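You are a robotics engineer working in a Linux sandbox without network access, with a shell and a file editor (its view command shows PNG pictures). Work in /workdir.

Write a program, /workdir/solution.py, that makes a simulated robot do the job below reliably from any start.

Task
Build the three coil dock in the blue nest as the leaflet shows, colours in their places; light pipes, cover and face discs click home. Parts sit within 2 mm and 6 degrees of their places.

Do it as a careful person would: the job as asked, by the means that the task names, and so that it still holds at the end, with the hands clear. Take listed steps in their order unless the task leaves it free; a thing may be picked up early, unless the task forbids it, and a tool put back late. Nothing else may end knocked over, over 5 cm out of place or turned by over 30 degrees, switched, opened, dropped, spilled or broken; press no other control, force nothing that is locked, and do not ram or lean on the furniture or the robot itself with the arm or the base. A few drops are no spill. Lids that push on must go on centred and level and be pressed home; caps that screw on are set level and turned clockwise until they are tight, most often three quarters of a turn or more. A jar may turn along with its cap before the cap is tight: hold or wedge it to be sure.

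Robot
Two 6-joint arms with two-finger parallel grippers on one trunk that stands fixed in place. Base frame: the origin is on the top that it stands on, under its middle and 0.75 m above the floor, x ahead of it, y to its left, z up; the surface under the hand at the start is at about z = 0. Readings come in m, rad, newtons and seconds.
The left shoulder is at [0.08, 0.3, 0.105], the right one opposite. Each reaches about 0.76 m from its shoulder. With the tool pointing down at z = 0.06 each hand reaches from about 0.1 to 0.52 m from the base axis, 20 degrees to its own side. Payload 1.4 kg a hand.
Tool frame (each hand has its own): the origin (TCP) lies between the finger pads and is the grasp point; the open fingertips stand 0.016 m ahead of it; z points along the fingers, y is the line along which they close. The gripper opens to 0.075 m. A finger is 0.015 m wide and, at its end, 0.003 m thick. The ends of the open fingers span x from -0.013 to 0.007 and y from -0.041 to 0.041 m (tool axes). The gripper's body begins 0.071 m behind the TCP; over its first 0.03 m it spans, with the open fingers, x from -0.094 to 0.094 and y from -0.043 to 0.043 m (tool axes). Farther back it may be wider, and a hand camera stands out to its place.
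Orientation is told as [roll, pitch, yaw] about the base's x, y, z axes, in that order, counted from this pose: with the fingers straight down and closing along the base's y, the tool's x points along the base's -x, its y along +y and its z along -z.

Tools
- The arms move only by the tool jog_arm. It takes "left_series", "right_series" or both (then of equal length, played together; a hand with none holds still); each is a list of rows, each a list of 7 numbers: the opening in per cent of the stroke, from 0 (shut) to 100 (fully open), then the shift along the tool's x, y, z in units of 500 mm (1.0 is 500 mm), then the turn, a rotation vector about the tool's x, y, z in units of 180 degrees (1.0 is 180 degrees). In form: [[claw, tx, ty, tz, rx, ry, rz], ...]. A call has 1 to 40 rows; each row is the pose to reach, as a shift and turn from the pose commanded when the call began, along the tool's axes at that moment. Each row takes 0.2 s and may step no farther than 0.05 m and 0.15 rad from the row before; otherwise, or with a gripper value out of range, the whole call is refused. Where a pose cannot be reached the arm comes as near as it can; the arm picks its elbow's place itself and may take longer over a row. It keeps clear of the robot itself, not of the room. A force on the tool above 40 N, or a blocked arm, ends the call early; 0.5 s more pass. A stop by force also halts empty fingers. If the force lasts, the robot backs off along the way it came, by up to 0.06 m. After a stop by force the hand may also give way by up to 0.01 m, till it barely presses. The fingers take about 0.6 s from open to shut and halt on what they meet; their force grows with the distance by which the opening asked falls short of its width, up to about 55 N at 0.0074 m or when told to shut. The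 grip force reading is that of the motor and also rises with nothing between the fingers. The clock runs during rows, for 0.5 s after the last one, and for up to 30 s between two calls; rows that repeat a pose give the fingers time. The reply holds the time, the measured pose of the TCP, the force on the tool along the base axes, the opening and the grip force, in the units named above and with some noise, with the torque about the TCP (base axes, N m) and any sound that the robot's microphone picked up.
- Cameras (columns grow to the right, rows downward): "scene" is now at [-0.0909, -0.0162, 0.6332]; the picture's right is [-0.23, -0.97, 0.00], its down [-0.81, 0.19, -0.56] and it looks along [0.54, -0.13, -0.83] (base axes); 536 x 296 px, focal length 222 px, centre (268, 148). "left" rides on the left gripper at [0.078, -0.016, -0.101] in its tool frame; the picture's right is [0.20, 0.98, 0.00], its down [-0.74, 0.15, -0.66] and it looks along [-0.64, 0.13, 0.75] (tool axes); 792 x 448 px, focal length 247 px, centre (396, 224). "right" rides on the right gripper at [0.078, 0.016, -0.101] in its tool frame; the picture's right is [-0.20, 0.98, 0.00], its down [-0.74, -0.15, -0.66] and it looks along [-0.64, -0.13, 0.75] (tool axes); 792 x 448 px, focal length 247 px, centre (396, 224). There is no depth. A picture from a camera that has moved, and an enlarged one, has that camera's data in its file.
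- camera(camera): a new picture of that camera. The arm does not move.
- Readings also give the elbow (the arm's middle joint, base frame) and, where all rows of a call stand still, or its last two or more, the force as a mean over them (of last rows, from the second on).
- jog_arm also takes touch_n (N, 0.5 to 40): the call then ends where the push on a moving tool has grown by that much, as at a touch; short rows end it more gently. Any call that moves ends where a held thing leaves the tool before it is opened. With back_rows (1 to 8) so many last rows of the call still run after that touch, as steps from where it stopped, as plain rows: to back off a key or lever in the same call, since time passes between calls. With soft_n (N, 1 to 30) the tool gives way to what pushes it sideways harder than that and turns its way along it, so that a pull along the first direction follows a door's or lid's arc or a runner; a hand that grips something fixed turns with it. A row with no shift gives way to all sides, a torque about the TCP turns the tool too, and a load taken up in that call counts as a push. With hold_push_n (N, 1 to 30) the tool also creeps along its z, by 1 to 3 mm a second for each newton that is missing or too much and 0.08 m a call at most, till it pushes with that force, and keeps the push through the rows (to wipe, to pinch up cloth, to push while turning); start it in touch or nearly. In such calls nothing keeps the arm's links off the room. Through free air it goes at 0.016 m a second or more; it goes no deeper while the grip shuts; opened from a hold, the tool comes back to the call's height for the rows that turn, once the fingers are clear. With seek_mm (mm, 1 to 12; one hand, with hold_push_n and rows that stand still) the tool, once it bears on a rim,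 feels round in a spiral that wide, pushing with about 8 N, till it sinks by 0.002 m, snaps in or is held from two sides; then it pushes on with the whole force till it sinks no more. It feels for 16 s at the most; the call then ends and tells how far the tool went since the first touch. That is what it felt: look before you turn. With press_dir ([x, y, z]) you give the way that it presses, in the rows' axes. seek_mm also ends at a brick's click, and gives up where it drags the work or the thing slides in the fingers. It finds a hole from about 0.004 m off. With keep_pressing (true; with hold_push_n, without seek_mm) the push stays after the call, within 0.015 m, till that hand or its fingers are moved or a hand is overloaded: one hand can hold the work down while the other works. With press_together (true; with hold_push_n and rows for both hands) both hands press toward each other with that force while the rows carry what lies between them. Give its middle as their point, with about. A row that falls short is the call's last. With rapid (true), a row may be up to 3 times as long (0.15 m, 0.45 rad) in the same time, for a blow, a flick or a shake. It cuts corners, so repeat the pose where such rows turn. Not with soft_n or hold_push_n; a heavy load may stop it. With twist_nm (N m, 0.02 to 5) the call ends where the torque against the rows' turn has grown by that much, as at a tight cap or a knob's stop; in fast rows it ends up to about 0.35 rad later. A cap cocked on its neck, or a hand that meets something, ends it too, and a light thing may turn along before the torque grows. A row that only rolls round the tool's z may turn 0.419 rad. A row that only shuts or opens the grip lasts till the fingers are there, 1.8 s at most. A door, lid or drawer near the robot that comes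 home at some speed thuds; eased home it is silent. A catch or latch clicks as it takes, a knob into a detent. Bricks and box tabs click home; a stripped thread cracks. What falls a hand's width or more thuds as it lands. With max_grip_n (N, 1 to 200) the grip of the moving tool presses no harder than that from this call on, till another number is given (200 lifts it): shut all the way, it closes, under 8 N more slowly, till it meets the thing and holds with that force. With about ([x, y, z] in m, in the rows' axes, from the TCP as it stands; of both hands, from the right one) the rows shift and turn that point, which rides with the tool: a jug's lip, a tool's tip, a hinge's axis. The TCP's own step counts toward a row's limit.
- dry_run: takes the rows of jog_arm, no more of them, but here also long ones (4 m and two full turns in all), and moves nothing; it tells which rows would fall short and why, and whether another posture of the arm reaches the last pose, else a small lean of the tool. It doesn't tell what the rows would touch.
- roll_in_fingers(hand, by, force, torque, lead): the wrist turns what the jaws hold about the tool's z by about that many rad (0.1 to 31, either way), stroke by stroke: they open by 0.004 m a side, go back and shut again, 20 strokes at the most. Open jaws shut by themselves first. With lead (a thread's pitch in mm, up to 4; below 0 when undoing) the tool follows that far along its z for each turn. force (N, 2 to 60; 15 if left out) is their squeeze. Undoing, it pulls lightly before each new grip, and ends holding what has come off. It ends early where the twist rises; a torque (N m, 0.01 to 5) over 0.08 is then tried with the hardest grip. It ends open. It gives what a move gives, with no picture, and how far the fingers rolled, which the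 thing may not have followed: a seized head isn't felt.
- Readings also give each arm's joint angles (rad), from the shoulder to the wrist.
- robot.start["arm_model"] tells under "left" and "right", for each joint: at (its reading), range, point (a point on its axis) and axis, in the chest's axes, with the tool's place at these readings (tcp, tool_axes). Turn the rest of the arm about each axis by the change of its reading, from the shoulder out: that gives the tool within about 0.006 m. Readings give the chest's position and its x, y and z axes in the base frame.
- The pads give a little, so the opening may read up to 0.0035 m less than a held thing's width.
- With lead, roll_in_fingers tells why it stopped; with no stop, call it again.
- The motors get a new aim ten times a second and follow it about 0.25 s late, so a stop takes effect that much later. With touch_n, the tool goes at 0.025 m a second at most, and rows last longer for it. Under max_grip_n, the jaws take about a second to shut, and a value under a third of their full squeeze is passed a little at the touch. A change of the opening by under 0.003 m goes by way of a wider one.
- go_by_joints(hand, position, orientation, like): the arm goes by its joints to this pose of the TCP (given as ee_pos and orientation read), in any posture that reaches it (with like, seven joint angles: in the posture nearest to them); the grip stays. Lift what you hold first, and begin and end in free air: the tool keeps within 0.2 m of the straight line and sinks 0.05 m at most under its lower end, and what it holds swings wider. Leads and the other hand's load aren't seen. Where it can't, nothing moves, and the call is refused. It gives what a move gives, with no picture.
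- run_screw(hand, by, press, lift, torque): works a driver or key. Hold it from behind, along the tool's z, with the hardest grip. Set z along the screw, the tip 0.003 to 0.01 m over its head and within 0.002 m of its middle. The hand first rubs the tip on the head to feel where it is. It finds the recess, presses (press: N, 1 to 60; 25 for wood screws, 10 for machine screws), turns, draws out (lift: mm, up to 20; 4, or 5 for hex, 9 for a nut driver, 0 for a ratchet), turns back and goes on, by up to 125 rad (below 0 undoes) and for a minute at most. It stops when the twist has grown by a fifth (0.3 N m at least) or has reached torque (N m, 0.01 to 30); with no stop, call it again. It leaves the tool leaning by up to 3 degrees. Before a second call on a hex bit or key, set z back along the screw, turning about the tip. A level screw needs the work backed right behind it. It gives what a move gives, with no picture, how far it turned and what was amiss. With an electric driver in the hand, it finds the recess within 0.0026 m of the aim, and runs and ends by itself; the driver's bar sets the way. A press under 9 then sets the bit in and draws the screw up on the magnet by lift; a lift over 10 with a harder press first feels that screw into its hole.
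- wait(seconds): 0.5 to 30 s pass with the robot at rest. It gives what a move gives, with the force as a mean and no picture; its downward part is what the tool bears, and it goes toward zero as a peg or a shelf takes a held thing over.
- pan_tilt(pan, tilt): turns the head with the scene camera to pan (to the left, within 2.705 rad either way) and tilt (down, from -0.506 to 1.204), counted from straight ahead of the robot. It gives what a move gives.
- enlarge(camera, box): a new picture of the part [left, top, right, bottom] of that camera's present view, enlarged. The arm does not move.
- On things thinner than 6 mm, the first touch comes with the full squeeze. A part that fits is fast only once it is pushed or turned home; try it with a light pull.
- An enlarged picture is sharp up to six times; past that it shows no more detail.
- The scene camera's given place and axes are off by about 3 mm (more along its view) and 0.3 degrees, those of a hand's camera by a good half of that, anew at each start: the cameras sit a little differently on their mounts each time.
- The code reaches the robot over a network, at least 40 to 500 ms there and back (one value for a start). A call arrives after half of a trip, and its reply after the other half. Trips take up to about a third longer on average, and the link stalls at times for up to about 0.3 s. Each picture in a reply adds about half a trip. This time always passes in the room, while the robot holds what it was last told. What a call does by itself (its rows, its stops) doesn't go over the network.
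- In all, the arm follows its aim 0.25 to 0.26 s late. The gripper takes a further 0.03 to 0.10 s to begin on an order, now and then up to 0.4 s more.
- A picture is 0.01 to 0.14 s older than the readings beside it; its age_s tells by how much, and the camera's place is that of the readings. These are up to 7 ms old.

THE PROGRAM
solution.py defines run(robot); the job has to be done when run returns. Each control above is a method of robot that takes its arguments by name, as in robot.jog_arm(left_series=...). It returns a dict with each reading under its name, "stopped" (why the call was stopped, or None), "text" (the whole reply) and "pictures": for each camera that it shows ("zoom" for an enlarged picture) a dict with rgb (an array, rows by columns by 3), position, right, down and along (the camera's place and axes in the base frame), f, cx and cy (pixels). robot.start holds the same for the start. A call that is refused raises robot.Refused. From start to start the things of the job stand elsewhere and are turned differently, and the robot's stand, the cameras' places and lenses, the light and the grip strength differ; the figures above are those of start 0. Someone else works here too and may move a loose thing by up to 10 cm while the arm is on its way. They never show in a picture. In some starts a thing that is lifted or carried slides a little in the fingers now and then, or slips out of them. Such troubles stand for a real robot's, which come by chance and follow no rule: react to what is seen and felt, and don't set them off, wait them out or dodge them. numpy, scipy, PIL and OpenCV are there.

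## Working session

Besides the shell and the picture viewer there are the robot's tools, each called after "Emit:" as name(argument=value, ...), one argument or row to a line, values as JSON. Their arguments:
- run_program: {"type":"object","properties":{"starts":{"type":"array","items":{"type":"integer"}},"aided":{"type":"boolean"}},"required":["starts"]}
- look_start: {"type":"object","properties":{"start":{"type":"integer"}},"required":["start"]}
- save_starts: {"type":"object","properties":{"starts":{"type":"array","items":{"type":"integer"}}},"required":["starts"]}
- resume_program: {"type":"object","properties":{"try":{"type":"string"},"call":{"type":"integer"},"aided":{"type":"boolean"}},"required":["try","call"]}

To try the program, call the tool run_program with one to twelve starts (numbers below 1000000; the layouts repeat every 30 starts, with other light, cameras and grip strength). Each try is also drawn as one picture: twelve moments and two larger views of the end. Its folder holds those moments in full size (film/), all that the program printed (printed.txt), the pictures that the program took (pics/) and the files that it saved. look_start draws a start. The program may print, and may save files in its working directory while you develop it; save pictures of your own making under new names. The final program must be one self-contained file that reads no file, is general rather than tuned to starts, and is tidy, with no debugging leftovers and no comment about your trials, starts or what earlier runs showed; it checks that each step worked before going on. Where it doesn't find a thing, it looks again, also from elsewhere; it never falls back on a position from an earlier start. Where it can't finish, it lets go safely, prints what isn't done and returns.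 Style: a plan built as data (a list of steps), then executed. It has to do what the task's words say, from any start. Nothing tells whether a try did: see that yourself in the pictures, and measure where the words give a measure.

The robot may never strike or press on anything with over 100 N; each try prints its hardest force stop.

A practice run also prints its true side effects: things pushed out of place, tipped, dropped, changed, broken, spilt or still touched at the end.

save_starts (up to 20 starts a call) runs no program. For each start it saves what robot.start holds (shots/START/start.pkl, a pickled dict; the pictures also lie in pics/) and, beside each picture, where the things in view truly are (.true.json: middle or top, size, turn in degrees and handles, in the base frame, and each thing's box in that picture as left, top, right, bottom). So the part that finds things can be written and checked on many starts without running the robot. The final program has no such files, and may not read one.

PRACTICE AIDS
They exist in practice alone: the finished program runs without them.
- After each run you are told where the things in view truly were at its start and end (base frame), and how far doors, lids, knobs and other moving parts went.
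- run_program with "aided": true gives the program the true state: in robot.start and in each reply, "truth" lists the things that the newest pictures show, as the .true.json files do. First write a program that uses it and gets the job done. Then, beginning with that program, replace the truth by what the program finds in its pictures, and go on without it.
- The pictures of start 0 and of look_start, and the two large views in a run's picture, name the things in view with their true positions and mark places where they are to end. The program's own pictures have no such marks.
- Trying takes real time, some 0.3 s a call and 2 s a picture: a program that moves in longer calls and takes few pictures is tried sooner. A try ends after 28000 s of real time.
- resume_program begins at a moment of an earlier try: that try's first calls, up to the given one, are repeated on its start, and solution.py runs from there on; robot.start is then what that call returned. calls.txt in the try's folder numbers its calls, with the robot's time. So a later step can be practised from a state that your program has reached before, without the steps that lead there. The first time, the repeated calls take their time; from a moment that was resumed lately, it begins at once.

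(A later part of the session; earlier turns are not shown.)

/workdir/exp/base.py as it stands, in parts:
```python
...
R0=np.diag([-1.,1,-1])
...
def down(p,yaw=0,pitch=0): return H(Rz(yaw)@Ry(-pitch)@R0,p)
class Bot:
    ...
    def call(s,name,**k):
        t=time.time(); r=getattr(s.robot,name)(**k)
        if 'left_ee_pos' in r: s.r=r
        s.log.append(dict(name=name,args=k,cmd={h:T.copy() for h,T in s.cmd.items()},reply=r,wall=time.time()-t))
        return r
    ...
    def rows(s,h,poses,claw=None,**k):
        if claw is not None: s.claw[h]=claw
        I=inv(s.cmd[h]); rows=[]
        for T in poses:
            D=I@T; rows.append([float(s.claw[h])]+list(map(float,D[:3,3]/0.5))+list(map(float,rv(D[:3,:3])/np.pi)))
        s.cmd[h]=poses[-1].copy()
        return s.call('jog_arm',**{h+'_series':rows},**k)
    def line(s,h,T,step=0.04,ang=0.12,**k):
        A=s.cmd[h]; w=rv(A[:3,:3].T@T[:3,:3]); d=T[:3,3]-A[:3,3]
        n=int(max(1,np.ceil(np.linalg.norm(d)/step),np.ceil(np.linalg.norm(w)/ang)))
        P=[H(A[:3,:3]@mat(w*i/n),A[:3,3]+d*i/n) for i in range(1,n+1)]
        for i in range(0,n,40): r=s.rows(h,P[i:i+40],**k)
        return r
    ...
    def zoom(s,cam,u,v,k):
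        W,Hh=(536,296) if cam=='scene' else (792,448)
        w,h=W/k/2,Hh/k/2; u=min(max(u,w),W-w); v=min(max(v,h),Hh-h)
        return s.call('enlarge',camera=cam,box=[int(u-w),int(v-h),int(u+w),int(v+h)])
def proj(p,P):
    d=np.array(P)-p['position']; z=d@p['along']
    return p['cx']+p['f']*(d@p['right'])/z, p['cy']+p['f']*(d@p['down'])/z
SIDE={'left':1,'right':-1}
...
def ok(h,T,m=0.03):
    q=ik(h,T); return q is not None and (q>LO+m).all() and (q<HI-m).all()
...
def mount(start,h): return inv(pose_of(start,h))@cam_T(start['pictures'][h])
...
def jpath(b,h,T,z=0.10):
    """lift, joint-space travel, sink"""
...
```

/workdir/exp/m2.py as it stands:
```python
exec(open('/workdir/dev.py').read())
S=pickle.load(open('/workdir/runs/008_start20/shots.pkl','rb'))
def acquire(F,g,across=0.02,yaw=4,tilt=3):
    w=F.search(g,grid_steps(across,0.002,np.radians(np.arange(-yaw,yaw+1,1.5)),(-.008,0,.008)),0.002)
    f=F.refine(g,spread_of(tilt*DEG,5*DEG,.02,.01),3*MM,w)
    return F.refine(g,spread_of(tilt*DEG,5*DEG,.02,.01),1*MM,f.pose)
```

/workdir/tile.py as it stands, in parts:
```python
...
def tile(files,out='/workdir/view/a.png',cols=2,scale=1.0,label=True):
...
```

```bash
cd /workdir && cat dev.py tile.py exp/base.py exp/shapes.py exp/small.py exp/fing.py exp/cal4.py exp/e3.py
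```

```text
import glob,pickle,sys,time
for _f in sorted(glob.glob('/workdir/src/*.py')): exec(compile(open(_f).read(),_f,'exec'))
sys.path.insert(0,'/workdir')
from tile import tile
np.set_printoptions(precision=3,suppress=True,linewidth=200)
def overlay(fitter,where,gamma=0.7,only=None):
    out=[]
    seen={id(p):r for p,r in fitter.seen(where)}
    for p in fitter.pictures:
        if only is not None and not only(p): continue
        im=(255*(p.rgb/255.)**gamma).astype('uint8').copy()
        if id(p) in seen:
            for u,v in p.project(apply(where,seen[id(p)][:,:3])):
                cv2.circle(im,(int((u-.5)*16),int((v-.5)*16)),14,(255,0,0),-1,cv2.LINE_AA,4)
        out.append(im)
    return out
def rectify(pics,where,x0,x1,y0,y1,z,ppm=5,gamma=0.7):
    X,Y=np.meshgrid(np.arange(x0,x1,1/ppm),np.arange(y1,y0,-1/ppm)); P=apply(where,np.stack([X,Y,X*0+z],-1)*MM)
    out=np.zeros(X.shape+(3,))
    for p in sorted(pics,key=lambda p:p.f):
        px=p.project(P); m=p.inside(px,1); out[m]=p.colours(px)[m]
    out=(255*(out/255)**gamma).astype('uint8')
    for x in range(int(np.ceil(x0/10))*10,int(x1),10):
        u=int((x-x0)*ppm); cv2.line(out,(u,0),(u,6),(255,255,0)); 
        if x%20==0: cv2.putText(out,str(x),(u-10,18),0,0.35,(255,255,0))
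    for y in range(int(np.ceil(y0/10))*10,int(y1),10):
        v=int((y1-y)*ppm); cv2.line(out,(0,v),(6,v),(255,255,0)); cv2.putText(out,str(y),(8,v+4),0,0.35,(255,255,0))
    return out
def shape_fit(make,params,views,free,reach=(1.0,0.6,0.4,0.3,0.2,0.2,0.2),sig=2.0):
    """views: list of [pictures, where, blinds]; joint fit of poses and shape params"""
    params=dict(params); p0=dict(params); n=len(free)
    for w in reach:
        A=np.eye(n)/sig**2; b=np.array([(p0[k]-params[k])/sig**2 for k in free]); keep=[]
        for v in views:
            pics,where,bl=v; sh=make(**params); F=Fitter(pics,sh,bl); eye=inverse(where)[:3,3]
            def allrows(s):
                s.hides=lambda pts,e,grow=0:np.zeros(len(pts),bool); return s.samples(eye)
            base=allrows(make(**params)); D=[]
            for k in free:
                r=allrows(make(**{**params,k:params[k]+1e-6})); 
                if len(r)!=len(base): r=allrows(make(**{**params,k:params[k]-1e-6})); D.append((base[:,:3]-r[:,:3])/1e-6)
                else: D.append((r[:,:3]-base[:,:3])/1e-6)
            D=np.array(D); index={tuple(r):i for i,r in enumerate(base)}
            Hh=np.zeros((6+n,6+n)); g=np.zeros(6+n)
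            for pic,rows,pull,miss,trust,sigma in F.matches(where,w*MM):
                i=[index[tuple(r)] for r in rows]
                J=np.c_[pull,np.einsum('knj,nj->nk',D[:,i],pull[:,3:])]; wt=trust/(sigma+.5)**2
                Hh+=(J*wt[:,None]).T@J; g+=J.T@(wt*miss)
            Hp=Hh[:6,:6]+np.linalg.inv(spread_of(.03,.03,.005,.005)); K=np.linalg.solve(Hp,np.c_[Hh[:6,6:],g[:6]])
            A+=Hh[6:,6:]-Hh[6:,:6]@K[:,:n]; b+=g[6:]-Hh[6:,:6]@K[:,n]; keep.append(K)
        d=np.linalg.solve(A,b)
        for k,x in zip(free,d): params[k]+=x
        for v,K in zip(views,keep): v[1]=moved(v[1],K[:,n]-K[:,:n]@d)
    sd=np.sqrt(np.diag(np.linalg.inv(A)))
    print(' '.join('%s=%.2f(%.2f)'%(k,params[k],s) for k,s in zip(free,sd)))
    return params
def pics_of(s): return [Picture(s['full'])]+[Picture(z) for z in s['zoom']]
import sys
from PIL import Image, ImageDraw
def tile(files,out='/workdir/view/a.png',cols=2,scale=1.0,label=True):
    ims=[Image.open(x).convert('RGB') if isinstance(x,str) else Image.fromarray(x) for x in files]
    w=int(max(i.size[0] for i in ims)*scale); h=int(max(i.size[1] for i in ims)*scale)
    W=Image.new('RGB',(cols*w,((len(ims)+cols-1)//cols)*h))
    for j,im in enumerate(ims):
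        im=im.resize((int(im.size[0]*scale),int(im.size[1]*scale)),Image.LANCZOS)
        if label: ImageDraw.Draw(im).text((3,3),files[j].split('/')[-1] if isinstance(files[j],str) else str(j),fill=(255,255,0))
        W.paste(im,((j%cols)*w,(j//cols)*h))
    W.save(out)
if __name__=='__main__': tile(sys.argv[3:],cols=int(sys.argv[1]),scale=float(sys.argv[2]))
import os, pickle, time
import numpy as np
from scipy.spatial.transform import Rotation as Rot
np.set_printoptions(precision=4, suppress=True, linewidth=200)
R0=np.diag([-1.,1,-1])
def Rx(a): return Rot.from_rotvec([a,0,0]).as_matrix()
def Ry(a): return Rot.from_rotvec([0,a,0]).as_matrix()
def Rz(a): return Rot.from_rotvec([0,0,a]).as_matrix()
def H(R=None,p=(0,0,0)):
    T=np.eye(4); T[:3,3]=p
    if R is not None: T[:3,:3]=R
    return T
def inv(T): return H(T[:3,:3].T,-T[:3,:3].T@T[:3,3])
def rv(R): return Rot.from_matrix(R).as_rotvec()
def mat(v): return Rot.from_rotvec(v).as_matrix()
def pose_of(r,h): return H(Rot.from_euler('xyz',r[h+'_orientation']).as_matrix()@R0, r[h+'_ee_pos'])
def down(p,yaw=0,pitch=0): return H(Rz(yaw)@Ry(-pitch)@R0,p)
class Bot:
    def __init__(s,robot):
        s.robot=robot; s.r=robot.start; s.log=[]
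        s.cmd={h:pose_of(s.r,h) for h in('left','right')}
        s.claw={h:100*s.r[h+'_gripper_width']/0.075 if s.r[h+'_gripper_width']<0.074 else 100 for h in s.cmd}
    def call(s,name,**k):
        t=time.time(); r=getattr(s.robot,name)(**k)
        if 'left_ee_pos' in r: s.r=r
        s.log.append(dict(name=name,args=k,cmd={h:T.copy() for h,T in s.cmd.items()},reply=r,wall=time.time()-t))
        return r
    def save(s): pickle.dump(s.log,open('log.pkl','wb'))
    def pose(s,h): return pose_of(s.r,h)
    def rows(s,h,poses,claw=None,**k):
        if claw is not None: s.claw[h]=claw
        I=inv(s.cmd[h]); rows=[]
        for T in poses:
            D=I@T; rows.append([float(s.claw[h])]+list(map(float,D[:3,3]/0.5))+list(map(float,rv(D[:3,:3])/np.pi)))
        s.cmd[h]=poses[-1].copy()
        return s.call('jog_arm',**{h+'_series':rows},**k)
    def line(s,h,T,step=0.04,ang=0.12,**k):
        A=s.cmd[h]; w=rv(A[:3,:3].T@T[:3,:3]); d=T[:3,3]-A[:3,3]
        n=int(max(1,np.ceil(np.linalg.norm(d)/step),np.ceil(np.linalg.norm(w)/ang)))
        P=[H(A[:3,:3]@mat(w*i/n),A[:3,3]+d*i/n) for i in range(1,n+1)]
        for i in range(0,n,40): r=s.rows(h,P[i:i+40],**k)
        return r
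    def err(s,h):
        M=s.pose(h); C=s.cmd[h]
        return 1000*(M[:3,3]-C[:3,3]), np.degrees(rv(M[:3,:3]@C[:3,:3].T))
    def zoom(s,cam,u,v,k):
        W,Hh=(536,296) if cam=='scene' else (792,448)
        w,h=W/k/2,Hh/k/2; u=min(max(u,w),W-w); v=min(max(v,h),Hh-h)
        return s.call('enlarge',camera=cam,box=[int(u-w),int(v-h),int(u+w),int(v+h)])
def proj(p,P):
    d=np.array(P)-p['position']; z=d@p['along']
    return p['cx']+p['f']*(d@p['right'])/z, p['cy']+p['f']*(d@p['down'])/z
SIDE={'left':1,'right':-1}
L1,L2,BEND,L3,L4,CRANK=0.264,0.2522,0.2402,0.074,0.1664,0.044
LO=np.array([-2.583,-1.535,0.035,-1.535,0.035,-2.059]); HI=np.array([3.019,2.059,3.054,1.535,3.106,2.059])
def q_of(r,h): return np.delete(np.array(r[h+'_joint angles']),2)
def fk(h,q):
    s=SIDE[h]
    T=H(Rz(-s*q[0]),[0.06,0.3*s,0.105])@H(Ry(q[1]),[0.02,0,0])@H(Ry(q[2]),[0,0,L1])
    T=T@H(Ry(q[3]-np.pi),[-L2*np.sin(BEND),0,L2*np.cos(BEND)])@H(Rx(s*(q[4]-np.pi/2))@R0@Rz(-s*q[5]),[0,0,-L3])
    return T@H(None,[CRANK,0,L4])
def ik(h,T):
    s=SIDE[h]; R=T[:3,:3]; W=T[:3,3]-R@[CRANK,0,L4]-[0.06,0.3*s,0.105]
    az=np.arctan2(W[1],W[0])
    M=Rz(-az)@R
    z=M[:,2]; b=np.arcsin(z[1]); p=np.arctan2(-z[0],-z[2])
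    C=(Ry(p)@Rx(b)@R0).T@M; c=np.arctan2(C[1,0],C[0,0])
    r=np.hypot(W[0],W[1])-0.02+L3*np.sin(p); hh=W[2]+L3*np.cos(p)
    ce=(r*r+hh*hh-L1*L1-L2*L2)/(2*L1*L2)
    if abs(ce)>1: return None
    e=np.arccos(ce); a2=np.arctan2(r,hh)-np.arctan2(L2*np.sin(e),L1+L2*ce)
    return np.array([-s*az,a2,e+BEND,p+np.pi-a2-e-BEND,np.pi/2+s*b,-s*c])
def ok(h,T,m=0.03):
    q=ik(h,T); return q is not None and (q>LO+m).all() and (q<HI-m).all()
def cam_T(p): return H(np.c_[p['right'],p['down'],p['along']],p['position'])
def mount(start,h): return inv(pose_of(start,h))@cam_T(start['pictures'][h])
def look_pose(M,P,d,yaw,pitch,u=396,v=110):
    R=down([0,0,0],yaw,pitch)[:3,:3]; ray=np.array([(u-396)/247.4,(v-224)/247.4,1]); ray*=d/np.linalg.norm(ray)
    return H(R,np.array(P)-R@(M[:3,:3]@ray+M[:3,3]))
def travel(b,h,T,z=0.115):
    A=b.cmd[h].copy(); P=[]
    def seg(A,B):
        w=rv(A[:3,:3].T@B[:3,:3]); d=B[:3,3]-A[:3,3]
        n=int(max(1,np.ceil(np.linalg.norm(d)/0.03),np.ceil(np.linalg.norm(w)/0.12)))
        return [H(A[:3,:3]@mat(w*i/n),A[:3,3]+d*i/n) for i in range(1,n+1)]
    A2=A.copy(); A2[2,3]=max(z,A[2,3]); B2=T.copy(); B2[2,3]=max(z,T[2,3])
    P=seg(A,A2)+seg(A2,B2)+seg(B2,T)+[T]
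    for i in range(0,len(P),40): r=b.rows(h,P[i:i+40])
    return r
def jpath(b,h,T,z=0.10):
    """lift, joint-space travel, sink"""
    def up(A):
        B=A.copy(); B[2,3]=max(z,A[2,3])
        while not ok(h,B,0.01) and B[2,3]>A[2,3]: B[2,3]=max(A[2,3],B[2,3]-0.005)
        return B
    A=b.cmd[h].copy(); Q=[ik(h,X) for X in (A,up(A),up(T),T)]; P=[]
    for qa,qb in zip(Q,Q[1:]):
        n=int(np.ceil(np.abs(qb-qa).max()/0.06))
        P+=[fk(h,qa+(qb-qa)*i/n) for i in range(1,n+1)]
    P.append(T)
    for i in range(0,len(P),40): r=b.rows(h,P[i:i+40])
    return r
POSTS=(-72,2,76); SOCKETS=(-35,39,113)
def nest(L=155,W=45,h=8,ox0=-154.5,ox1=-143.5,oy=28,sx=148,sy=38,sr=4,r0=77,r1=122,ri=29.5,rm=32,ro=36,rh=14,ei=135.5,em=138,eo=142,ey=20):
    s=Shape(); s.frame(-L,L,-W,W,h,BLUE,pitch=5); s.box(-L,L,-W,W,0,h)
    s.frame(ox0,ox1,-oy,oy,h,ORANGE)
    for a in(-1,1):
        s.frame(*sorted((a*em,a*eo)),-ey,ey,rh); s.box(*sorted((a*em,a*eo)),-ey,ey,h,rh)
        for b in(-1,1):
            s.ring(a*sx,b*sy,h+0.3,sr,PALE,16)
            s.frame(*sorted((a*r0,a*r1)),*sorted((b*rm,b*ro)),rh); s.box(*sorted((a*r0,a*r1)),*sorted((b*rm,b*ro)),h,rh)
    return s
def floor(h=3,px=130.2,py=24.5,ph=6.5,rw=1.75,ry=20,rh=11,o0=-128.5,o1=-106,oy=21.7,oh=11.5,cr=8,ch=10,pr=4,pt=2,pz=29,top=32,r1=-100,r4=113.5):
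    s=Shape(); s.frame(-135,135,-29,29,h,pitch=5); s.box(-135,135,-29,29,0,h)
    s.frame(-px,px,-py,py,ph,pitch=5); s.box(-px,px,-py,py,h,ph)
    s.frame(o0,o1,-oy,oy,oh,ORANGE); s.box(o0,o1,-oy,oy,h,oh)
    for x in (r1,-35,39,r4): s.frame(x-rw,x+rw,-ry,ry,rh); s.box(x-rw,x+rw,-ry,ry,h,rh)
    for x in POSTS: s.ring(x,0,ch,cr); s.drum(x,0,cr,h,ch); s.shaft(x,0,pr,ch,pz); s.ring(x,0,top,pt,count=12); s.ring(x,0,pz,pr,count=16)
    return s
def board(L=130,W=24.5,hr=4.5,so=7.3,si=5.5,sh=8,fx=-114,fo=15,fi=13.5,fh=7,cx=7,cy=17.5,cw=3,ch=2.6,s0=0):
    t=1.6; s=Shape(); s.frame(-L,L,-W,W,t,pitch=5); s.box(-L,L,-W,W,0,t)
    for x in POSTS: s.ring(x,0,t,hr,count=20)
    for x in SOCKETS:
        x=x+s0
        s.ring(x,0,sh,so); s.ring(x,0,sh,si); s.drum(x,0,so,t,sh)
        for a in(-1,1): s.frame(x+a*cx-cw,x+a*cx+cw,-a*cy-cw,-a*cy+cw,ch,pitch=1.5)
    s.frame(fx-fo,fx+fo,-fo,fo,fh,PALE,corner=2); s.frame(fx-fi,fx+fi,-fi,fi,fh,-PALE,corner=2); s.box(fx-fo,fx+fo,-fo,fo,t,fh)
    return s
def cover(L=135,W=29,R=22.8,r=6,g0=-126,g1=-102,gw=1.2,gp=5,b=0):
    s=Shape(); h=33; s.frame(-L,L,-W,W,h,BRIGHT,pitch=5); s.box(-L,L,-W,W,0,h); s.frame(-L,L,-W,W,b,pitch=5)
    for x in POSTS: s.ring(x,0,h,R,DARK,40)
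    for x in SOCKETS: s.ring(x,0,h,r,DARK,16)
    for k in range(-3,4): s.frame(g0,g1,k*gp-gw,k*gp+gw,h,DARK,pitch=6)
    return s
exec(open('/workdir/exp/m3.py').read())
def disc(R=22,r=4.6,h=2.4,tint=0):
    s=Shape(); s.ring(0,0,h,R,count=48); s.ring(0,0,h,r,count=20); s.drum(0,0,R,0,h); return s
def tray(f=22,fh=4.6,b=21.5,y=18,r=14.5,bi=18.5,yi=15,ri=11.5,hub=8,ch=4.6,fz=17.4,L=110,W=68,pz=3):
    s=Shape(); s.frame(-L,L,-W,W,pz,BRIGHT,pitch=6)
    for x in(-75,0,75): s.ring(x,-38,fz,f,DARK,48); s.ring(x,-38,fz,fh,count=16); s.drum(x,-38,f,15,fz)
    for x,R,Ri in((-75,r,ri),(0,b,bi),(75,y,yi)): s.ring(x,38,19,R,count=48); s.ring(x,38,19,Ri,count=48); s.ring(x,38,19,hub); s.ring(x,38,19,ch,count=16); s.drum(x,38,R,15,19)
    return s
def fan(a=13,i=11.3,hub=4.7,hz=13,h=13):
    s=Shape(); s.frame(-a,a,-a,a,h,DARK,1.5,2); s.frame(-i,i,-i,i,h,ANY,1.5,2); s.frame(-a,a,-a,a,0,ANY,1.5,2); s.box(-a,a,-a,a,0,h-.3); s.ring(0,0,hz,hub,ORANGE); return s
def pipe(r=5,t=3.3,z=22.5,b=1.2,rb=3.8):
    s=Shape(); s.shaft(0,0,r,b,z,PALE,12); s.ring(0,0,z,r); s.ring(0,0,24,t,count=16); s.ring(0,0,b,r,PALE); return s
o=[]
p,V=job(tray,range(14,17),level(.275,-.38,0,-90*DEG)); 
v=V[1]; o.append(overlay(Fitter(v[0],tray(**p),v[2]),v[1])[0])
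p,V=job(fan,(17,18),level(.508,-.383,0,-130*DEG),('h',)); v=V[1]; o.append(overlay(Fitter(v[0],fan(**p),v[2]),v[1])[0])
p,V=job(pipe,(21,22),level(.416,-.028,0,0),('r',)); v=V[1]; o.append(overlay(Fitter(v[0],pipe(**p),v[2]),v[1])[0])
s=Shape(); s.ring(0,0,10,4.5,DARK); s.ring(0,0,10,17,BRIGHT,80)
P=pics_of(S[19]); g=inverse(P[0].pose)@level(.389,-.537); f=acquire(Fitter(P,s),g); o.append(rectify(P,f.pose,-35,35,-20,20,10,11))
tile(o,'/workdir/view/b.png')
exec(open('/workdir/exp/m3.py').read())
def finger(w,ax=-6,az=16,bx=-12.6,bz=10,cx=-40,cz=-27,dy=1.8,dz=11,ey=6.3,ez=-14,fy=21,fz=-48):
    s=Shape()
    for a in(-1,1):
        s.line((ax-1,a*w,az-1),(bx+.5,a*w,bz+.5),(0,0,-1),DARK,1.2); s.line((bx-1,a*w,bz-1),(cx,a*w,cz),(1,0,0),DARK,2)
        s.line((6,a*(w+dy),dz),(6,a*(w+ey),ez),(0,-a,0),DARK,1.5); s.line((6,a*(w+ey),ez),(6,a*(w+fy),fz),(0,-a,0),DARK,2)
    return s
G=[]
for st in (20,2,27):
    S=pickle.load(open(f'/workdir/runs/009_start{st}/shots.pkl','rb'))
    for h in HANDS:
        L=[s for s in S if s['name']=='finger' and s['hand']==h]
        g=tool_in_cam(L[0]); G.append(dict(g=g,w=g,v=[(pics_of(s),500*s['r'][h+'_gripper_width']) for s in L[:2]]))
par={k:v.default for k,v in inspect.signature(finger).parameters.items() if k!='w'}; free=['az','bz','cx','dy','ey','ez','fy']; n=len(free); p0=dict(par)
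for reach in (1.5,1.2,1,.8,.6,.4,.3,.2,.2,.2):
    A=np.eye(n)/9; b=np.array([(p0[k]-par[k])/9 for k in free]); keep=[]
    for g in G:
        Hh=np.zeros((6+n,6+n)); gg=np.zeros(6+n)
        for pics,w in g['v']:
            sh=finger(w,**par); base=np.vstack(sh.edges); D=[]
            for k in free:
                r=np.vstack(finger(w,**{**par,k:par[k]+1e-7}).edges); D.append((r[:,:3]-base[:,:3])/1e-7)
            D=np.array(D); index={tuple(r):i for i,r in enumerate(base)}
            for pic,rows,pull,miss,trust,sigma in Fitter(pics,sh).matches(g['w'],reach*MM):
                i=[index[tuple(r)] for r in rows]; J=np.c_[pull,np.einsum('knj,nj->nk',D[:,i],pull[:,3:])]; wt=trust/(sigma+.5)**2
                Hh+=(J*wt[:,None]).T@J; gg+=J.T@(wt*miss)
        c=carry_steps(g['g']); Pi=np.linalg.inv(c@spread_of(.17*DEG,.17*DEG,1.5*MM,1.5*MM)@c.T)
        K=np.linalg.solve(Hh[:6,:6]+Pi,np.c_[Hh[:6,6:],gg[:6]-Pi@step_between(g['g'],g['w'])])
        A+=Hh[6:,6:]-Hh[6:,:6]@K[:,:n]; b+=gg[6:]-Hh[6:,:6]@K[:,n]; keep.append(K)
    d=np.linalg.solve(A,b)
    for k,x in zip(free,d): par[k]+=x
    for g,K in zip(G,keep): g['w']=moved(g['w'],K[:,n]-K[:,:n]@d)
print({k:round(float(v),2) for k,v in par.items()})
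o=[]
for g in G:
    d=step_between(g['g'],g['w']); R=[]
    for pics,w in g['v']:
        c=carry_steps(g['g']); f=Fitter(pics,finger(w,**par)).refine(g['g'],c@spread_of(.17*DEG,.17*DEG,1.5*MM,1.5*MM)@c.T,2*MM); R+=[step_between(g['g'],f.pose)[3:]/MM,round(f.support,2)]
    print(d[:3]/DEG,d[3:]/MM,*R)
for g in G[4:]:
    pics,w=g['v'][0]; o.append(overlay(Fitter(pics,finger(w,**par)),g['w'])[0])
tile(o)
exec(open('/workdir/exp/cal1.py').read().split("if __name__")[0])
out=pickle.load(open('/workdir/exp/cal1.pkl','rb')); V=[]; idx=[]
def nest(L=156,W=45.5,h=8,ox0=-156,ox1=-144.5,oy=28.6,sx=149,sy=37.5,sr=3.7,r0=78.3,r1=122.5,rm=31.3,ro=35.6,rh=13,em=137.3,eo=141.6,ey=20,sz=8.3,oz=8.1,b=0):
    s=Shape(); s.frame(-L,L,-W,W,h,BLUE,pitch=5); s.box(-L,L,-W,W,b,h);  s.frame(-L,L,-W,W,b,pitch=10)
    s.frame(ox0,ox1,-oy,oy,oz,ORANGE)
    for a in(-1,1):
        s.frame(*sorted((a*em,a*eo)),-ey,ey,rh); s.box(*sorted((a*em,a*eo)),-ey,ey,h,rh)
        for b in(-1,1):
            s.ring(a*sx,b*sy,sz,sr,PALE,16)
            s.frame(*sorted((a*r0,a*r1)),*sorted((b*rm,b*ro)),rh); s.box(*sorted((a*r0,a*r1)),*sorted((b*rm,b*ro)),h,rh)
    return s
for st in (2,27):
    S=[s for s in pickle.load(open(f'/workdir/runs/009_start{st}/shots.pkl','rb')) if s['name'] in('pose','step')]
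    for s,f in zip(S,out[st]):
        if s['name']=='pose' and f[2]>.8 and len(s['zoom'])==2: V.append([pics_of(s),f[0],[(fingers(),tool_in_cam(s))]])
print(len(V)); V=V[::2]
params={k:v.default for k,v in inspect.signature(nest).parameters.items()}
p=shape_fit(nest,params,V,[k for k in params if k not in('sx','h')],reach=(.8,.5,.4,.3,.3,.2,.2,.2))
v=V[3]; pics=v[0]
tile([rectify(pics,v[1],-160,-60,-50,50,8,7),rectify(pics,v[1],60,160,-50,50,8,7)])
def run(robot):
    b=Bot(robot); M={h:mount(robot.start,h) for h in SIDE}; shots=[]; rng=np.random.default_rng(1)
    T=robot.start['truth']; T=T['things'] if isinstance(T,dict) else T
    ny=[t for t in T if 'red' in t['name']][0]['centre'][1]+0.255
    N=np.array([0.30,ny,0.008])
    def snap(h,name,zooms=True):
        a=b.call('camera',camera=h)['pictures'][h]; Z=[]
        if zooms:
          for dy in (-0.11,0.11):
            u,v=proj(a,N+[0,dy,0])
            if 0<u<792 and -20<v<330: Z.append(b.zoom(h,u,v,2.5)['pictures']['zoom'])
        shots.append(dict(name=name,hand=h,full=a,zoom=Z,r={k:v for k,v in b.r.items() if k!='pictures'},cmd=b.cmd[h].copy(),N=N))
    park={'left':down([0.27,0.42,0.11],0.5),'right':down([0.27,-0.33,0.11])}
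    for h in SIDE: jpath(b,h,park[h])
    b.call('pan_tilt',pan=float(np.arctan2(ny,0.39)),tilt=1.0)
    a=b.call('camera',camera='scene')['pictures']['scene']
    shots.append(dict(name='scene',hand='scene',full=a,N=N,zoom=[b.zoom('scene',*proj(a,N+[0,dy,0]),6)['pictures']['zoom'] for dy in(-.08,.08)]))
    for h in SIDE:
        s=SIDE[h]
        for c in (100,50,0,100):
            b.rows(h,[b.cmd[h]]*5,claw=c); snap(h,'finger',False); shots[-1]['zoom']=[b.zoom(h,396,224,2.2)['pictures']['zoom']]
        n=0
        for it in range(3000):
            P=N+[0,rng.uniform(-.1,.1),0]; az=np.arctan2(P[1]-0.3*s,P[0]-0.06)
            T=look_pose(M[h],P,rng.uniform(.17,.25),az+rng.uniform(-1.7,1.7),rng.uniform(-.25,.45),rng.uniform(300,500),rng.uniform(70,160))
            T[:3,:3]=T[:3,:3]@Rx(rng.uniform(-.15,.15))
            if not ok(h,T,0.08) or T[2,3]<0.08 or T[0,3]>0.43 or T[0,3]<0.2 or s*T[1,3]<-0.13: continue
            jpath(b,h,T); snap(h,'pose'); n+=1
            if n==16: break
        for it in range(3000):
            P=N+[0,s*0.1,0]; T=look_pose(M[h],P,0.19,-s*0.7,rng.uniform(0,.3),396,130)
            if ok(h,T,0.15): break
        jpath(b,h,T); snap(h,'step')
        for ax in range(3):
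            for d in (0.004,0.004,-0.004,-0.004):
                T=b.cmd[h].copy(); T[ax,3]+=d; b.rows(h,[T,T]); snap(h,'step')
        jpath(b,h,park[h])
    pickle.dump(shots,open('shots.pkl','wb'))
```

View /workdir/start0/pics/000_scene.png

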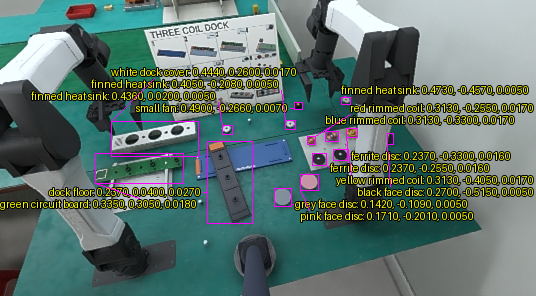

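```bash
cd /workdir && cat exp/m3.py; ls runs view pics | head -80; cat > /tmp/v.py <<'E'
exec(open('/workdir/dev.py').read())
S=pickle.load(open('/workdir/runs/008_start20/shots.pkl','rb'))
tile([S[i]['full']['rgb'] for i in (1,4,7,15)],cols=2,scale=0.9)
print([len(s['zoom']) for s in S])
E
python /tmp/v.py
```

```text
exec(open('/workdir/exp/m2.py').read()); exec(open('/workdir/exp/shapes.py').read())
import inspect
def fingers():
    s=Shape()
    for a in(-1,1): s.hull([(x,a*y,16) for x in(-13,8) for y in(36,42)]+[(x,a*y,-71) for x in(-25,25) for y in(36,70)])
    return s
def tool_in_cam(s): 
    r=s['r']; h=s['hand']; return inverse(Picture(s['full']).pose)@pose(Rotation.from_euler('xyz',r[h+'_orientation']).as_matrix()@np.diag([-1,1,-1]),r[h+'_ee_pos'])
def job(make,idx,W,fixed=(),**acq):
    params={k:v.default for k,v in inspect.signature(make).parameters.items()}; V=[]
    for i in idx:
        P=pics_of(S[i]); g=inverse(P[0].pose)@W; bl=[(fingers(),tool_in_cam(S[i]))]; F=Fitter(P,make(),bl); f=acquire(F,g,**acq); V.append([P,f.pose,bl])
    params=shape_fit(make,params,V,[k for k in params if k not in fixed])
    for i,v in zip(idx,V):
        f=Fitter(v[0],make(**params),v[2]).refine(v[1],spread_of(.02,.02,.005,.005),.3*MM); d=step_between(inverse(v[0][0].pose)@W,f.pose); print(i,round(f.support,2),f.count,d[:3]/DEG,d[3:]/MM)
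    return params,V
pics:

runs:
002_start1
004_start0
005_start10
006_start10
007_start10
008_start20
009_start2
009_start20
009_start27

view:
a.png
b.png
scenes0.png
scenes18.png
scenes27.png
scenes4.png
scenes8.png
scenes9.png
[2, 2, 2, 2, 2, 2, 2, 2, 2, 2, 2, 2, 2, 2, 2, 2, 2, 1, 1, 1, 1, 1, 1]
```

View /workdir/view/a.png

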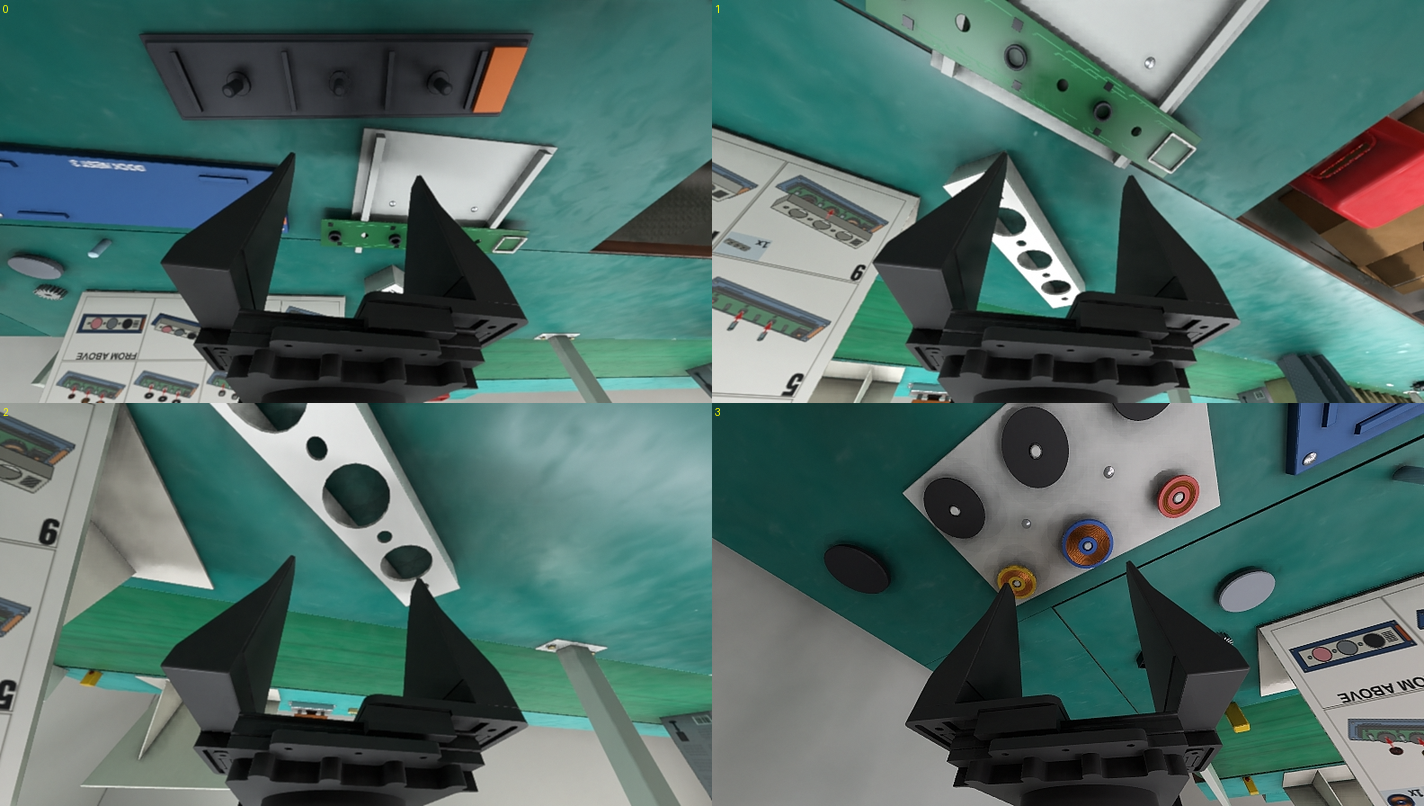

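```bash
cd /workdir && ls runs/007_start10 runs/007_start10/pics runs/006_start10/pics runs/005_start10/pics | head -80; cat shots/0/pics/*scene*.true.json | head -c 2500; ls shots/0 shots/0/pics; ls runs/009_start2 runs/009_start2/film; head -5 runs/009_start2/calls.txt
```

```text
runs/005_start10/pics:
000_left.json
000_left.png
000_right.json
000_right.png
000_scene.json
000_scene.png
002_scene.json
002_scene.png

runs/006_start10/pics:
000_left.json
000_left.png
000_right.json
000_right.png
000_scene.json
000_scene.png
002_scene.json
002_scene.png
003_zoom.json
003_zoom.png
004_zoom.json
004_zoom.png
005_zoom.json
005_zoom.png
006_zoom.json
006_zoom.png

runs/007_start10:
calls.txt
film
film.png
log.pkl
pics
printed.txt
solution.py

runs/007_start10/pics:
000_left.json
000_left.png
000_right.json
000_right.png
000_scene.json
000_scene.png
048_left.json
048_left.png
049_zoom.json
049_zoom.png
053_left.json
053_left.png
054_zoom.json
054_zoom.png
059_left.json
059_left.png
060_zoom.json
060_zoom.png
065_left.json
065_left.png
066_zoom.json
066_zoom.png
070_left.json
070_left.png
071_zoom.json
071_zoom.png
{"time_s": 0.0, "things": [{"name": "dock floor", "centre": [0.237, 0.04, 0.027], "size": [0.27, 0.058, 0.032], "yaw": -170.0, "tilt": 5, "foot_top_z": [0.0, 0.053], "box": [207, 141, 252, 223]}, {"name": "green circuit board", "centre": [0.335, 0.305, 0.018], "size": [0.26, 0.049, 0.009], "yaw": -90.0, "tilt": 0, "foot_top_z": [0.014, 0.023], "box": [95, 153, 183, 183]}, {"name": "small fan", "centre": [0.49, -0.266, 0.007], "size": [0.026, 0.026, 0.013], "yaw": 81.0, "tilt": 0, "foot_top_z": [0.0, 0.013], "box": [294, 102, 302, 109]}, {"name": "finned heat sink", "centre": [0.436, 0.02, 0.005], "size": [0.034, 0.032, 0.01], "yaw": -46.0, "tilt": 0, "foot_top_z": [0.0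, 0.01], "box": [222, 125, 232, 134]}, {"name": "ferrite disc", "centre": [0.237, -0.255, 0.016], "size": [0.044, 0.042, 0.002], "yaw": -90.0, "tilt": 0, "foot_top_z": [0.015, 0.018], "box": [312, 153, 326, 165]}, {"name": "blue rimmed coil", "centre": [0.313, -0.33, 0.017], "size": [0.043, 0.041, 0.004], "yaw": -90.0, "tilt": 0, "foot_top_z": [0.015, 0.019], "box": [325, 131, 338, 141]}, {"name": "finned heat sink", "centre": [0.473, -0.457, 0.005], "size": [0.034, 0.032, 0.01], "yaw": 108.0, "tilt": 0, "foot_top_z": [0.0, 0.01], "box": [341, 97, 350, 104]}, {"name": "ferrite disc", "centre": [0.237, -0.33, 0.016], "size": [0.044, 0.042, 0.002], "yaw": -90.0, "tilt": 0, "foot_top_z": [0.015, 0.018], "box": [333, 149, 347, 160]}, {"name": "yellow rimmed coil", "centre": [0.313, -0.405, 0.017], "size": [0.036, 0.034, 0.004], "yaw": -90.0, "tilt": 0, "foot_top_z": [0.015, 0.019], "box": [346, 128, 357, 137]}, {"name": "finned heat sink", "centre": [0.405, -0.208, 0.005], "size": [0.034, 0.032, 0.01], "yaw": 7.0, "tilt": 0, "foot_top_z": [0.0, 0.01], "box": [285, 120, 295, 129]}, {"name": "red rimmed coil", "centre": [0.313, -0.255, 0.017], "size": [0.029, 0.028, 0.004], "yaw": -90.0, "tilt": 0, "foot_top_z": [0.015, 0.019], "box": [307, 136, 315, 144]}, {"name": "light pipe", "centre": [0.447, -0.066, 0.012], "size": [0.01, 0.01, 0.024], "yaw": -143.0, "tilt": 0, "foot_top_z": [0.0, 0.024]}, {"name": "white dock cover", "centre": [0.444, 0.26, 0.017], "size": [0.27, 0.058, 0.033], "yaw": -88.0, "tilt": 0, "foot_top_z": [0.0, 0.033], "box": [111, 121, 198, 156]}, {"name": "black face disc", "centre": [0.27, -0.515, 0.005], "size": [0.052, 0.052, 0.011], "yaw": -108.0, "tilt": 0, "foot_top_z": [0.0, 0.011], "box": [387, 133, 393, 144]}, {"name": "grey face disc", "centre": [0.142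, -0.109, 0.005],shots/0:
pics
start.pkl

shots/0/pics:
000_left.json
000_left.png
000_left.true.json
000_right.json
000_right.png
000_right.true.json
000_scene.json
000_scene.png
000_scene.true.json
runs/009_start2:
calls.txt
film
film.png
pics
printed.txt
shots.pkl
solution.py

runs/009_start2/film:
00_0s.png
01_14s.png
02_37s.png
03_61s.png
04_90s.png
05_117s.png
06_140s.png
07_164s.png
08_197s.png
09_248s.png
10_290s.png
11_326s.png
1 2.9 s jog_arm
2 6.3 s jog_arm
3 7.8 s pan_tilt
4 8.0 s camera
5 8.5 s enlarge
```

```bash
cd /workdir && python tile.py 2 1.4 runs/006_start10/pics/00{3,4,5,6}_zoom.png
```

```text
(no output)
```

View /workdir/view/a.png

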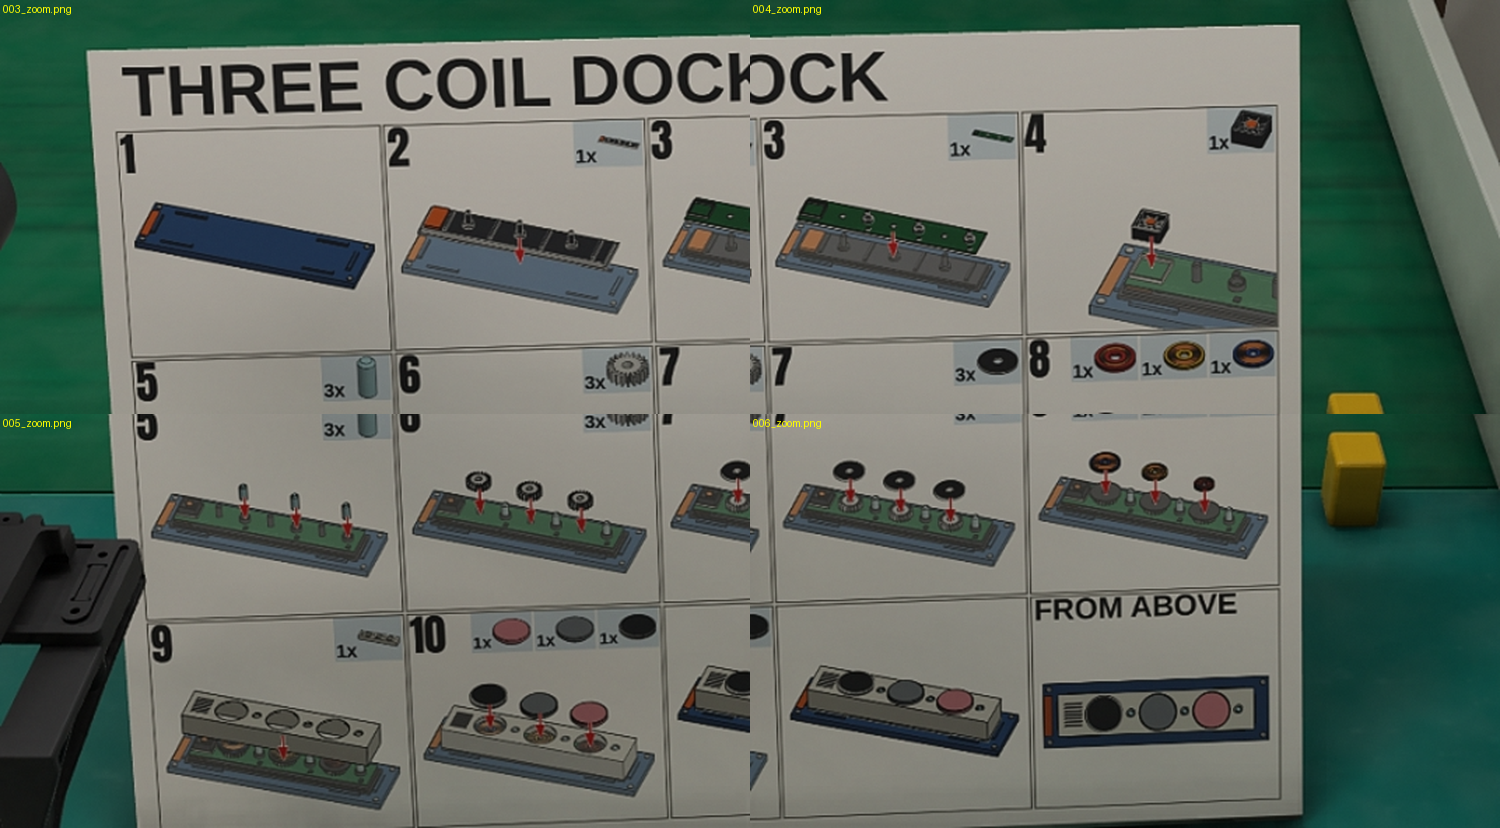

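```bash
cd /workdir && cat exp/m2.py; cat > /tmp/v.py <<'E'
exec(open('/workdir/dev.py').read())
import json
from PIL import Image
print(Image.open('runs/009_start2/film/03_61s.png').size)
tile(['runs/009_start2/film/03_61s.png','runs/009_start2/film/08_197s.png'],cols=2,scale=1)
S=pickle.load(open('runs/009_start2/shots.pkl','rb'))
r=S[3]['r']; print({k:v for k,v in r.items() if k not in('text','truth')}); print({k:v for k,v in S[3]['full'].items() if k!='rgb'})
for n in range(30):
    T={}
    for c in('scene','left','right'):
        for t in json.load(open(f'shots/{n}/pics/000_{c}.true.json'))['things']: T[t['name']]=t
    l=T.get('dock leaflet'); red=T['red rimmed coil']['centre']; cv=T.get('white dock cover')
    print(n,'N',round(red[0]-.013,3),round(red[1]+.23,3),'leaf',l and (l['centre'],l['size'],l.get('yaw'),l.get('tilt')),'cover',cv and (cv['centre'][:2],cv['yaw']))
E
python /tmp/v.py
```

```text
exec(open('/workdir/dev.py').read())
S=pickle.load(open('/workdir/runs/008_start20/shots.pkl','rb'))
def acquire(F,g,across=0.02,yaw=4,tilt=3):
    w=F.search(g,grid_steps(across,0.002,np.radians(np.arange(-yaw,yaw+1,1.5)),(-.008,0,.008)),0.002)
    f=F.refine(g,spread_of(tilt*DEG,5*DEG,.02,.01),3*MM,w)
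    return F.refine(g,spread_of(tilt*DEG,5*DEG,.02,.01),1*MM,f.pose)
(640, 400)
{'stopped': None, 'time_s': 16.6, 'left_ee_pos': [0.2698, 0.4203, 0.11], 'left_orientation': [0.0, -0.002, 0.499], 'left_ft_force': [-1.5, -0.7, 0.1], 'left_mean force': [-1.2, -0.92, -0.39], 'left_torque': [0.0, 0.02, 0.0], 'left_gripper_width': 0.0001, 'left_finger_force': 44.1, 'left_joint angles': [-0.518, 0.052, 0.0, 1.831, 1.257, 1.571, -0.019], 'left_elbow': [0.0889, 0.3175, 0.366], 'right_ee_pos': [0.2685, -0.3301, 0.1094], 'right_orientation': [0.002, 0.007, -0.005], 'right_ft_force': [2.0, 0.4, -1.0], 'right_mean force': [0.89, 0.04, 0.18], 'right_torque': [-0.05, 0.01, 0.02], 'right_gripper_width': 0.0746, 'right_finger_force': 0.1, 'right_joint angles': [-0.119, -0.059, 0.0, 1.946, 1.26, 1.571, -0.113], 'right_elbow': [0.0661, -0.3005, 0.3712], "left joints allow a turn about the tool's z of": [2.094, -2.094], 'chest position': [-0.0001, 0.0001, 0.1049], 'chest axes': [[1.0, 0.0, 0.0], [0.0, 1.0, 0.0], [0.0, 0.0, 1.0]], 'head pan, tilt': [0.25, 1.002]}
{'position': array([0.209, 0.369, 0.212]), 'right': array([-0.644,  0.765, -0.001]), 'down': array([0.576, 0.486, 0.658]), 'along': array([ 0.504,  0.423, -0.753]), 'f': 247.4, 'cx': 396.0, 'cy': 224.0, 'age_s': 0.025}
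0 N 0.3 -0.025 leaf None cover ([0.444, 0.26], -88.0)
1 N 0.3 0.125 leaf None cover ([0.56, 0.552], 178.0)
2 N 0.3 0.075 leaf None cover ([0.5, 0.494], -91.0)
3 N 0.3 0.125 leaf None cover ([0.526, 0.517], -103.0)
4 N 0.3 0.225 leaf None cover ([0.433, 0.551], -94.0)
5 N 0.3 -0.025 leaf None cover ([0.468, 0.319], -95.0)
6 N 0.3 0.225 leaf None cover ([0.459, 0.573], -88.0)
7 N 0.3 0.225 leaf None cover ([0.447, 0.554], 97.0)
8 N 0.3 -0.075 leaf None cover ([0.437, 0.237], 94.0)
9 N 0.3 0.225 leaf None cover ([0.441, 0.513], -90.0)
10 N 0.3 0.025 leaf None cover ([0.43, 0.381], -85.0)
11 N 0.3 -0.075 leaf None cover ([0.565, 0.313], -115.0)
12 N 0.3 0.225 leaf None cover ([0.496, 0.642], -95.0)
13 N 0.3 -0.025 leaf None cover ([0.443, 0.297], 87.0)
14 N 0.3 -0.175 leaf None cover ([0.548, 0.228], -23.0)
15 N 0.3 0.225 leaf None cover ([0.545, 0.655], 51.0)
16 N 0.3 0.125 leaf None cover ([0.622, 0.414], -114.0)
17 N 0.3 -0.175 leaf None cover ([0.545, 0.191], 26.0)
18 N 0.3 0.025 leaf None cover ([0.559, 0.389], 18.0)
19 N 0.3 0.225 leaf None cover ([0.503, 0.687], 120.0)
20 N 0.3 -0.075 leaf None cover ([0.526, 0.318], 50.0)
21 N 0.3 0.025 leaf None cover ([0.475, 0.461], 81.0)
22 N 0.3 -0.175 leaf None cover ([0.43, 0.127], 94.0)
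23 N 0.25 0.025 leaf None cover ([0.384, 0.289], -90.0)
24 N 0.3 0.225 leaf None cover ([0.439, 0.438], 82.0)Traceback (most recent call last):
  File "/tmp/v.py", line 12, in <module>
    l=T.get('dock leaflet'); red=T['red rimmed coil']['centre']; cv=T.get('white dock cover')
                                 ~^^^^^^^^^^^^^^^^^^^
KeyError: 'red rimmed coil'
```

View /workdir/view/a.png

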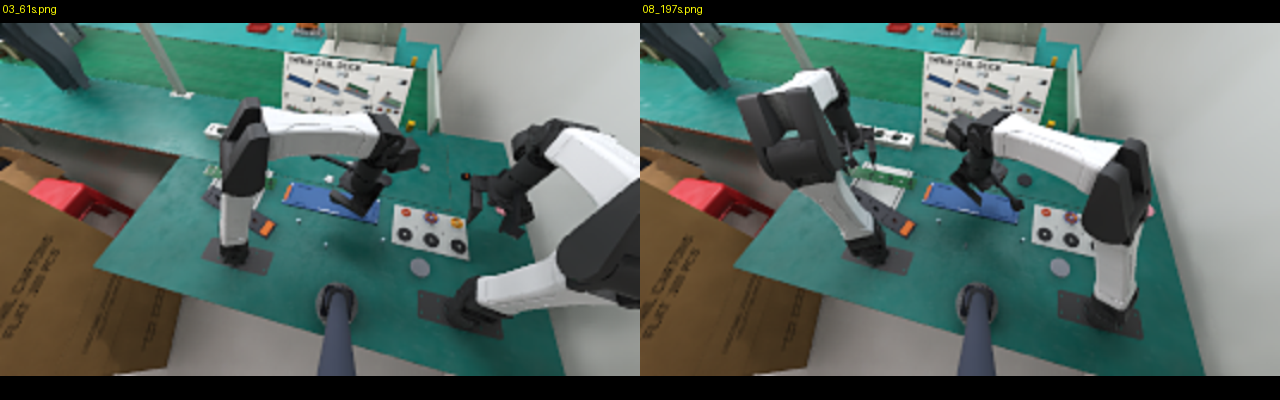

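```bash
cd /workdir && cat > exp/e4.py <<'E'
def run(robot):
    b=Bot(robot); M={h:mount(robot.start,h) for h in SIDE}; shots=[]
    T=robot.start['truth']; T=T['things'] if isinstance(T,dict) else T
    ny=[t for t in T if 'red' in t['name']][0]['centre'][1]+0.23
    N=np.array([0.30,ny,0.008]); h='left' if ny>0 else 'right'; s=SIDE[h]; o='right' if h=='left' else 'left'
    def snap(name,pic=True,**k):
        Z=[b.zoom(h,396,170,1.25)['pictures']['zoom']] if pic else []
        shots.append(dict(name=name,hand=h,zoom=Z,r={k:v for k,v in b.r.items() if k!='pictures'},cmd=b.cmd[h].copy(),N=N,M=M[h],**k))
    b.rows(h,[b.cmd[h]]*2,claw=100); snap('finger',False); shots[-1]['zoom']=[b.zoom(h,396,224,2.2)['pictures']['zoom']]
    b.call('pan_tilt',pan=float(np.arctan2(ny,0.39)),tilt=0.9)
    P=N+[0,s*0.03,0]
    for yaw,pitch in((0,0),(-s*np.pi/2,0),(-s*np.pi/2,.6)):
        T=down(P+[0,0,0.10],yaw,pitch); jpath(b,h,T)
        a=b.call('camera',camera='scene')['pictures']['scene']
        shots.append(dict(name='grip',hand=h,r=b.r,zoom=[b.zoom('scene',*proj(a,(T@[0,0,-.08,1])[:3]),2.6)['pictures']['zoom']]))
    for yaw,pitch,claw in((0,0,100),(-s*np.pi/2,0,0),(-s*np.pi/2,0,50),(-s*np.pi/2,.35,50),(-s*np.pi/2,.6,50),(-s*np.pi/2,-.2,50)):
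        T=down(P+[0,0,0.06],yaw,pitch)
        if not ok(h,T): continue
        b.claw[h]=claw; jpath(b,h,T,0.07); snap('hover',pitch=pitch)
        for z in (0.04,0.03,0.024,0.02,0.016,0.012,0.008,0.004,0.0,-0.006,-0.012,0.0,0.01,0.02,0.03):
            T=down(P+[0,0,z],yaw,pitch); b.rows(h,[T,T,T]); snap('press',z in(0.03,0.008,-0.012,0.004),z=z,pitch=pitch,yaw=yaw)
            if abs(b.r[h+'_ft_force'][2])>28: 
                break
        b.line(h,down(P+[0,0,0.06],yaw,pitch))
    T=down(P+[0,0,0.05],-s*np.pi/2,0); jpath(b,h,T,0.06); snap('creep',False)
    for t in(1,3,10): b.call('wait',seconds=t); snap('creep',False)
    b.line(h,down(P+[0,0,0.0],-s*np.pi/2,0),step=.005,touch_n=6); snap('touch',False); print(b.r['text'])
    b.rows(h,[b.cmd[h]]*3); snap('touch',False)
    b.line(h,down(P+[0,0,0.04],-s*np.pi/2,0)); snap('touch',False)
    T=down(P+[0,0,0.06],-s*np.pi/2,0); b.cmd[h]=T
    b.call('go_by_joints',hand=h,position=list(T[:3,3]),orientation=list(Rot.from_matrix(T[:3,:3]@R0.T).as_euler('xyz'))); snap('go',False)
    b.rows(h,[b.cmd[h]]*3); snap('go',False)
    pickle.dump(shots,open('shots.pkl','wb'))
E
cat exp/base.py exp/e4.py > solution.py
```

```text
(no output)
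```

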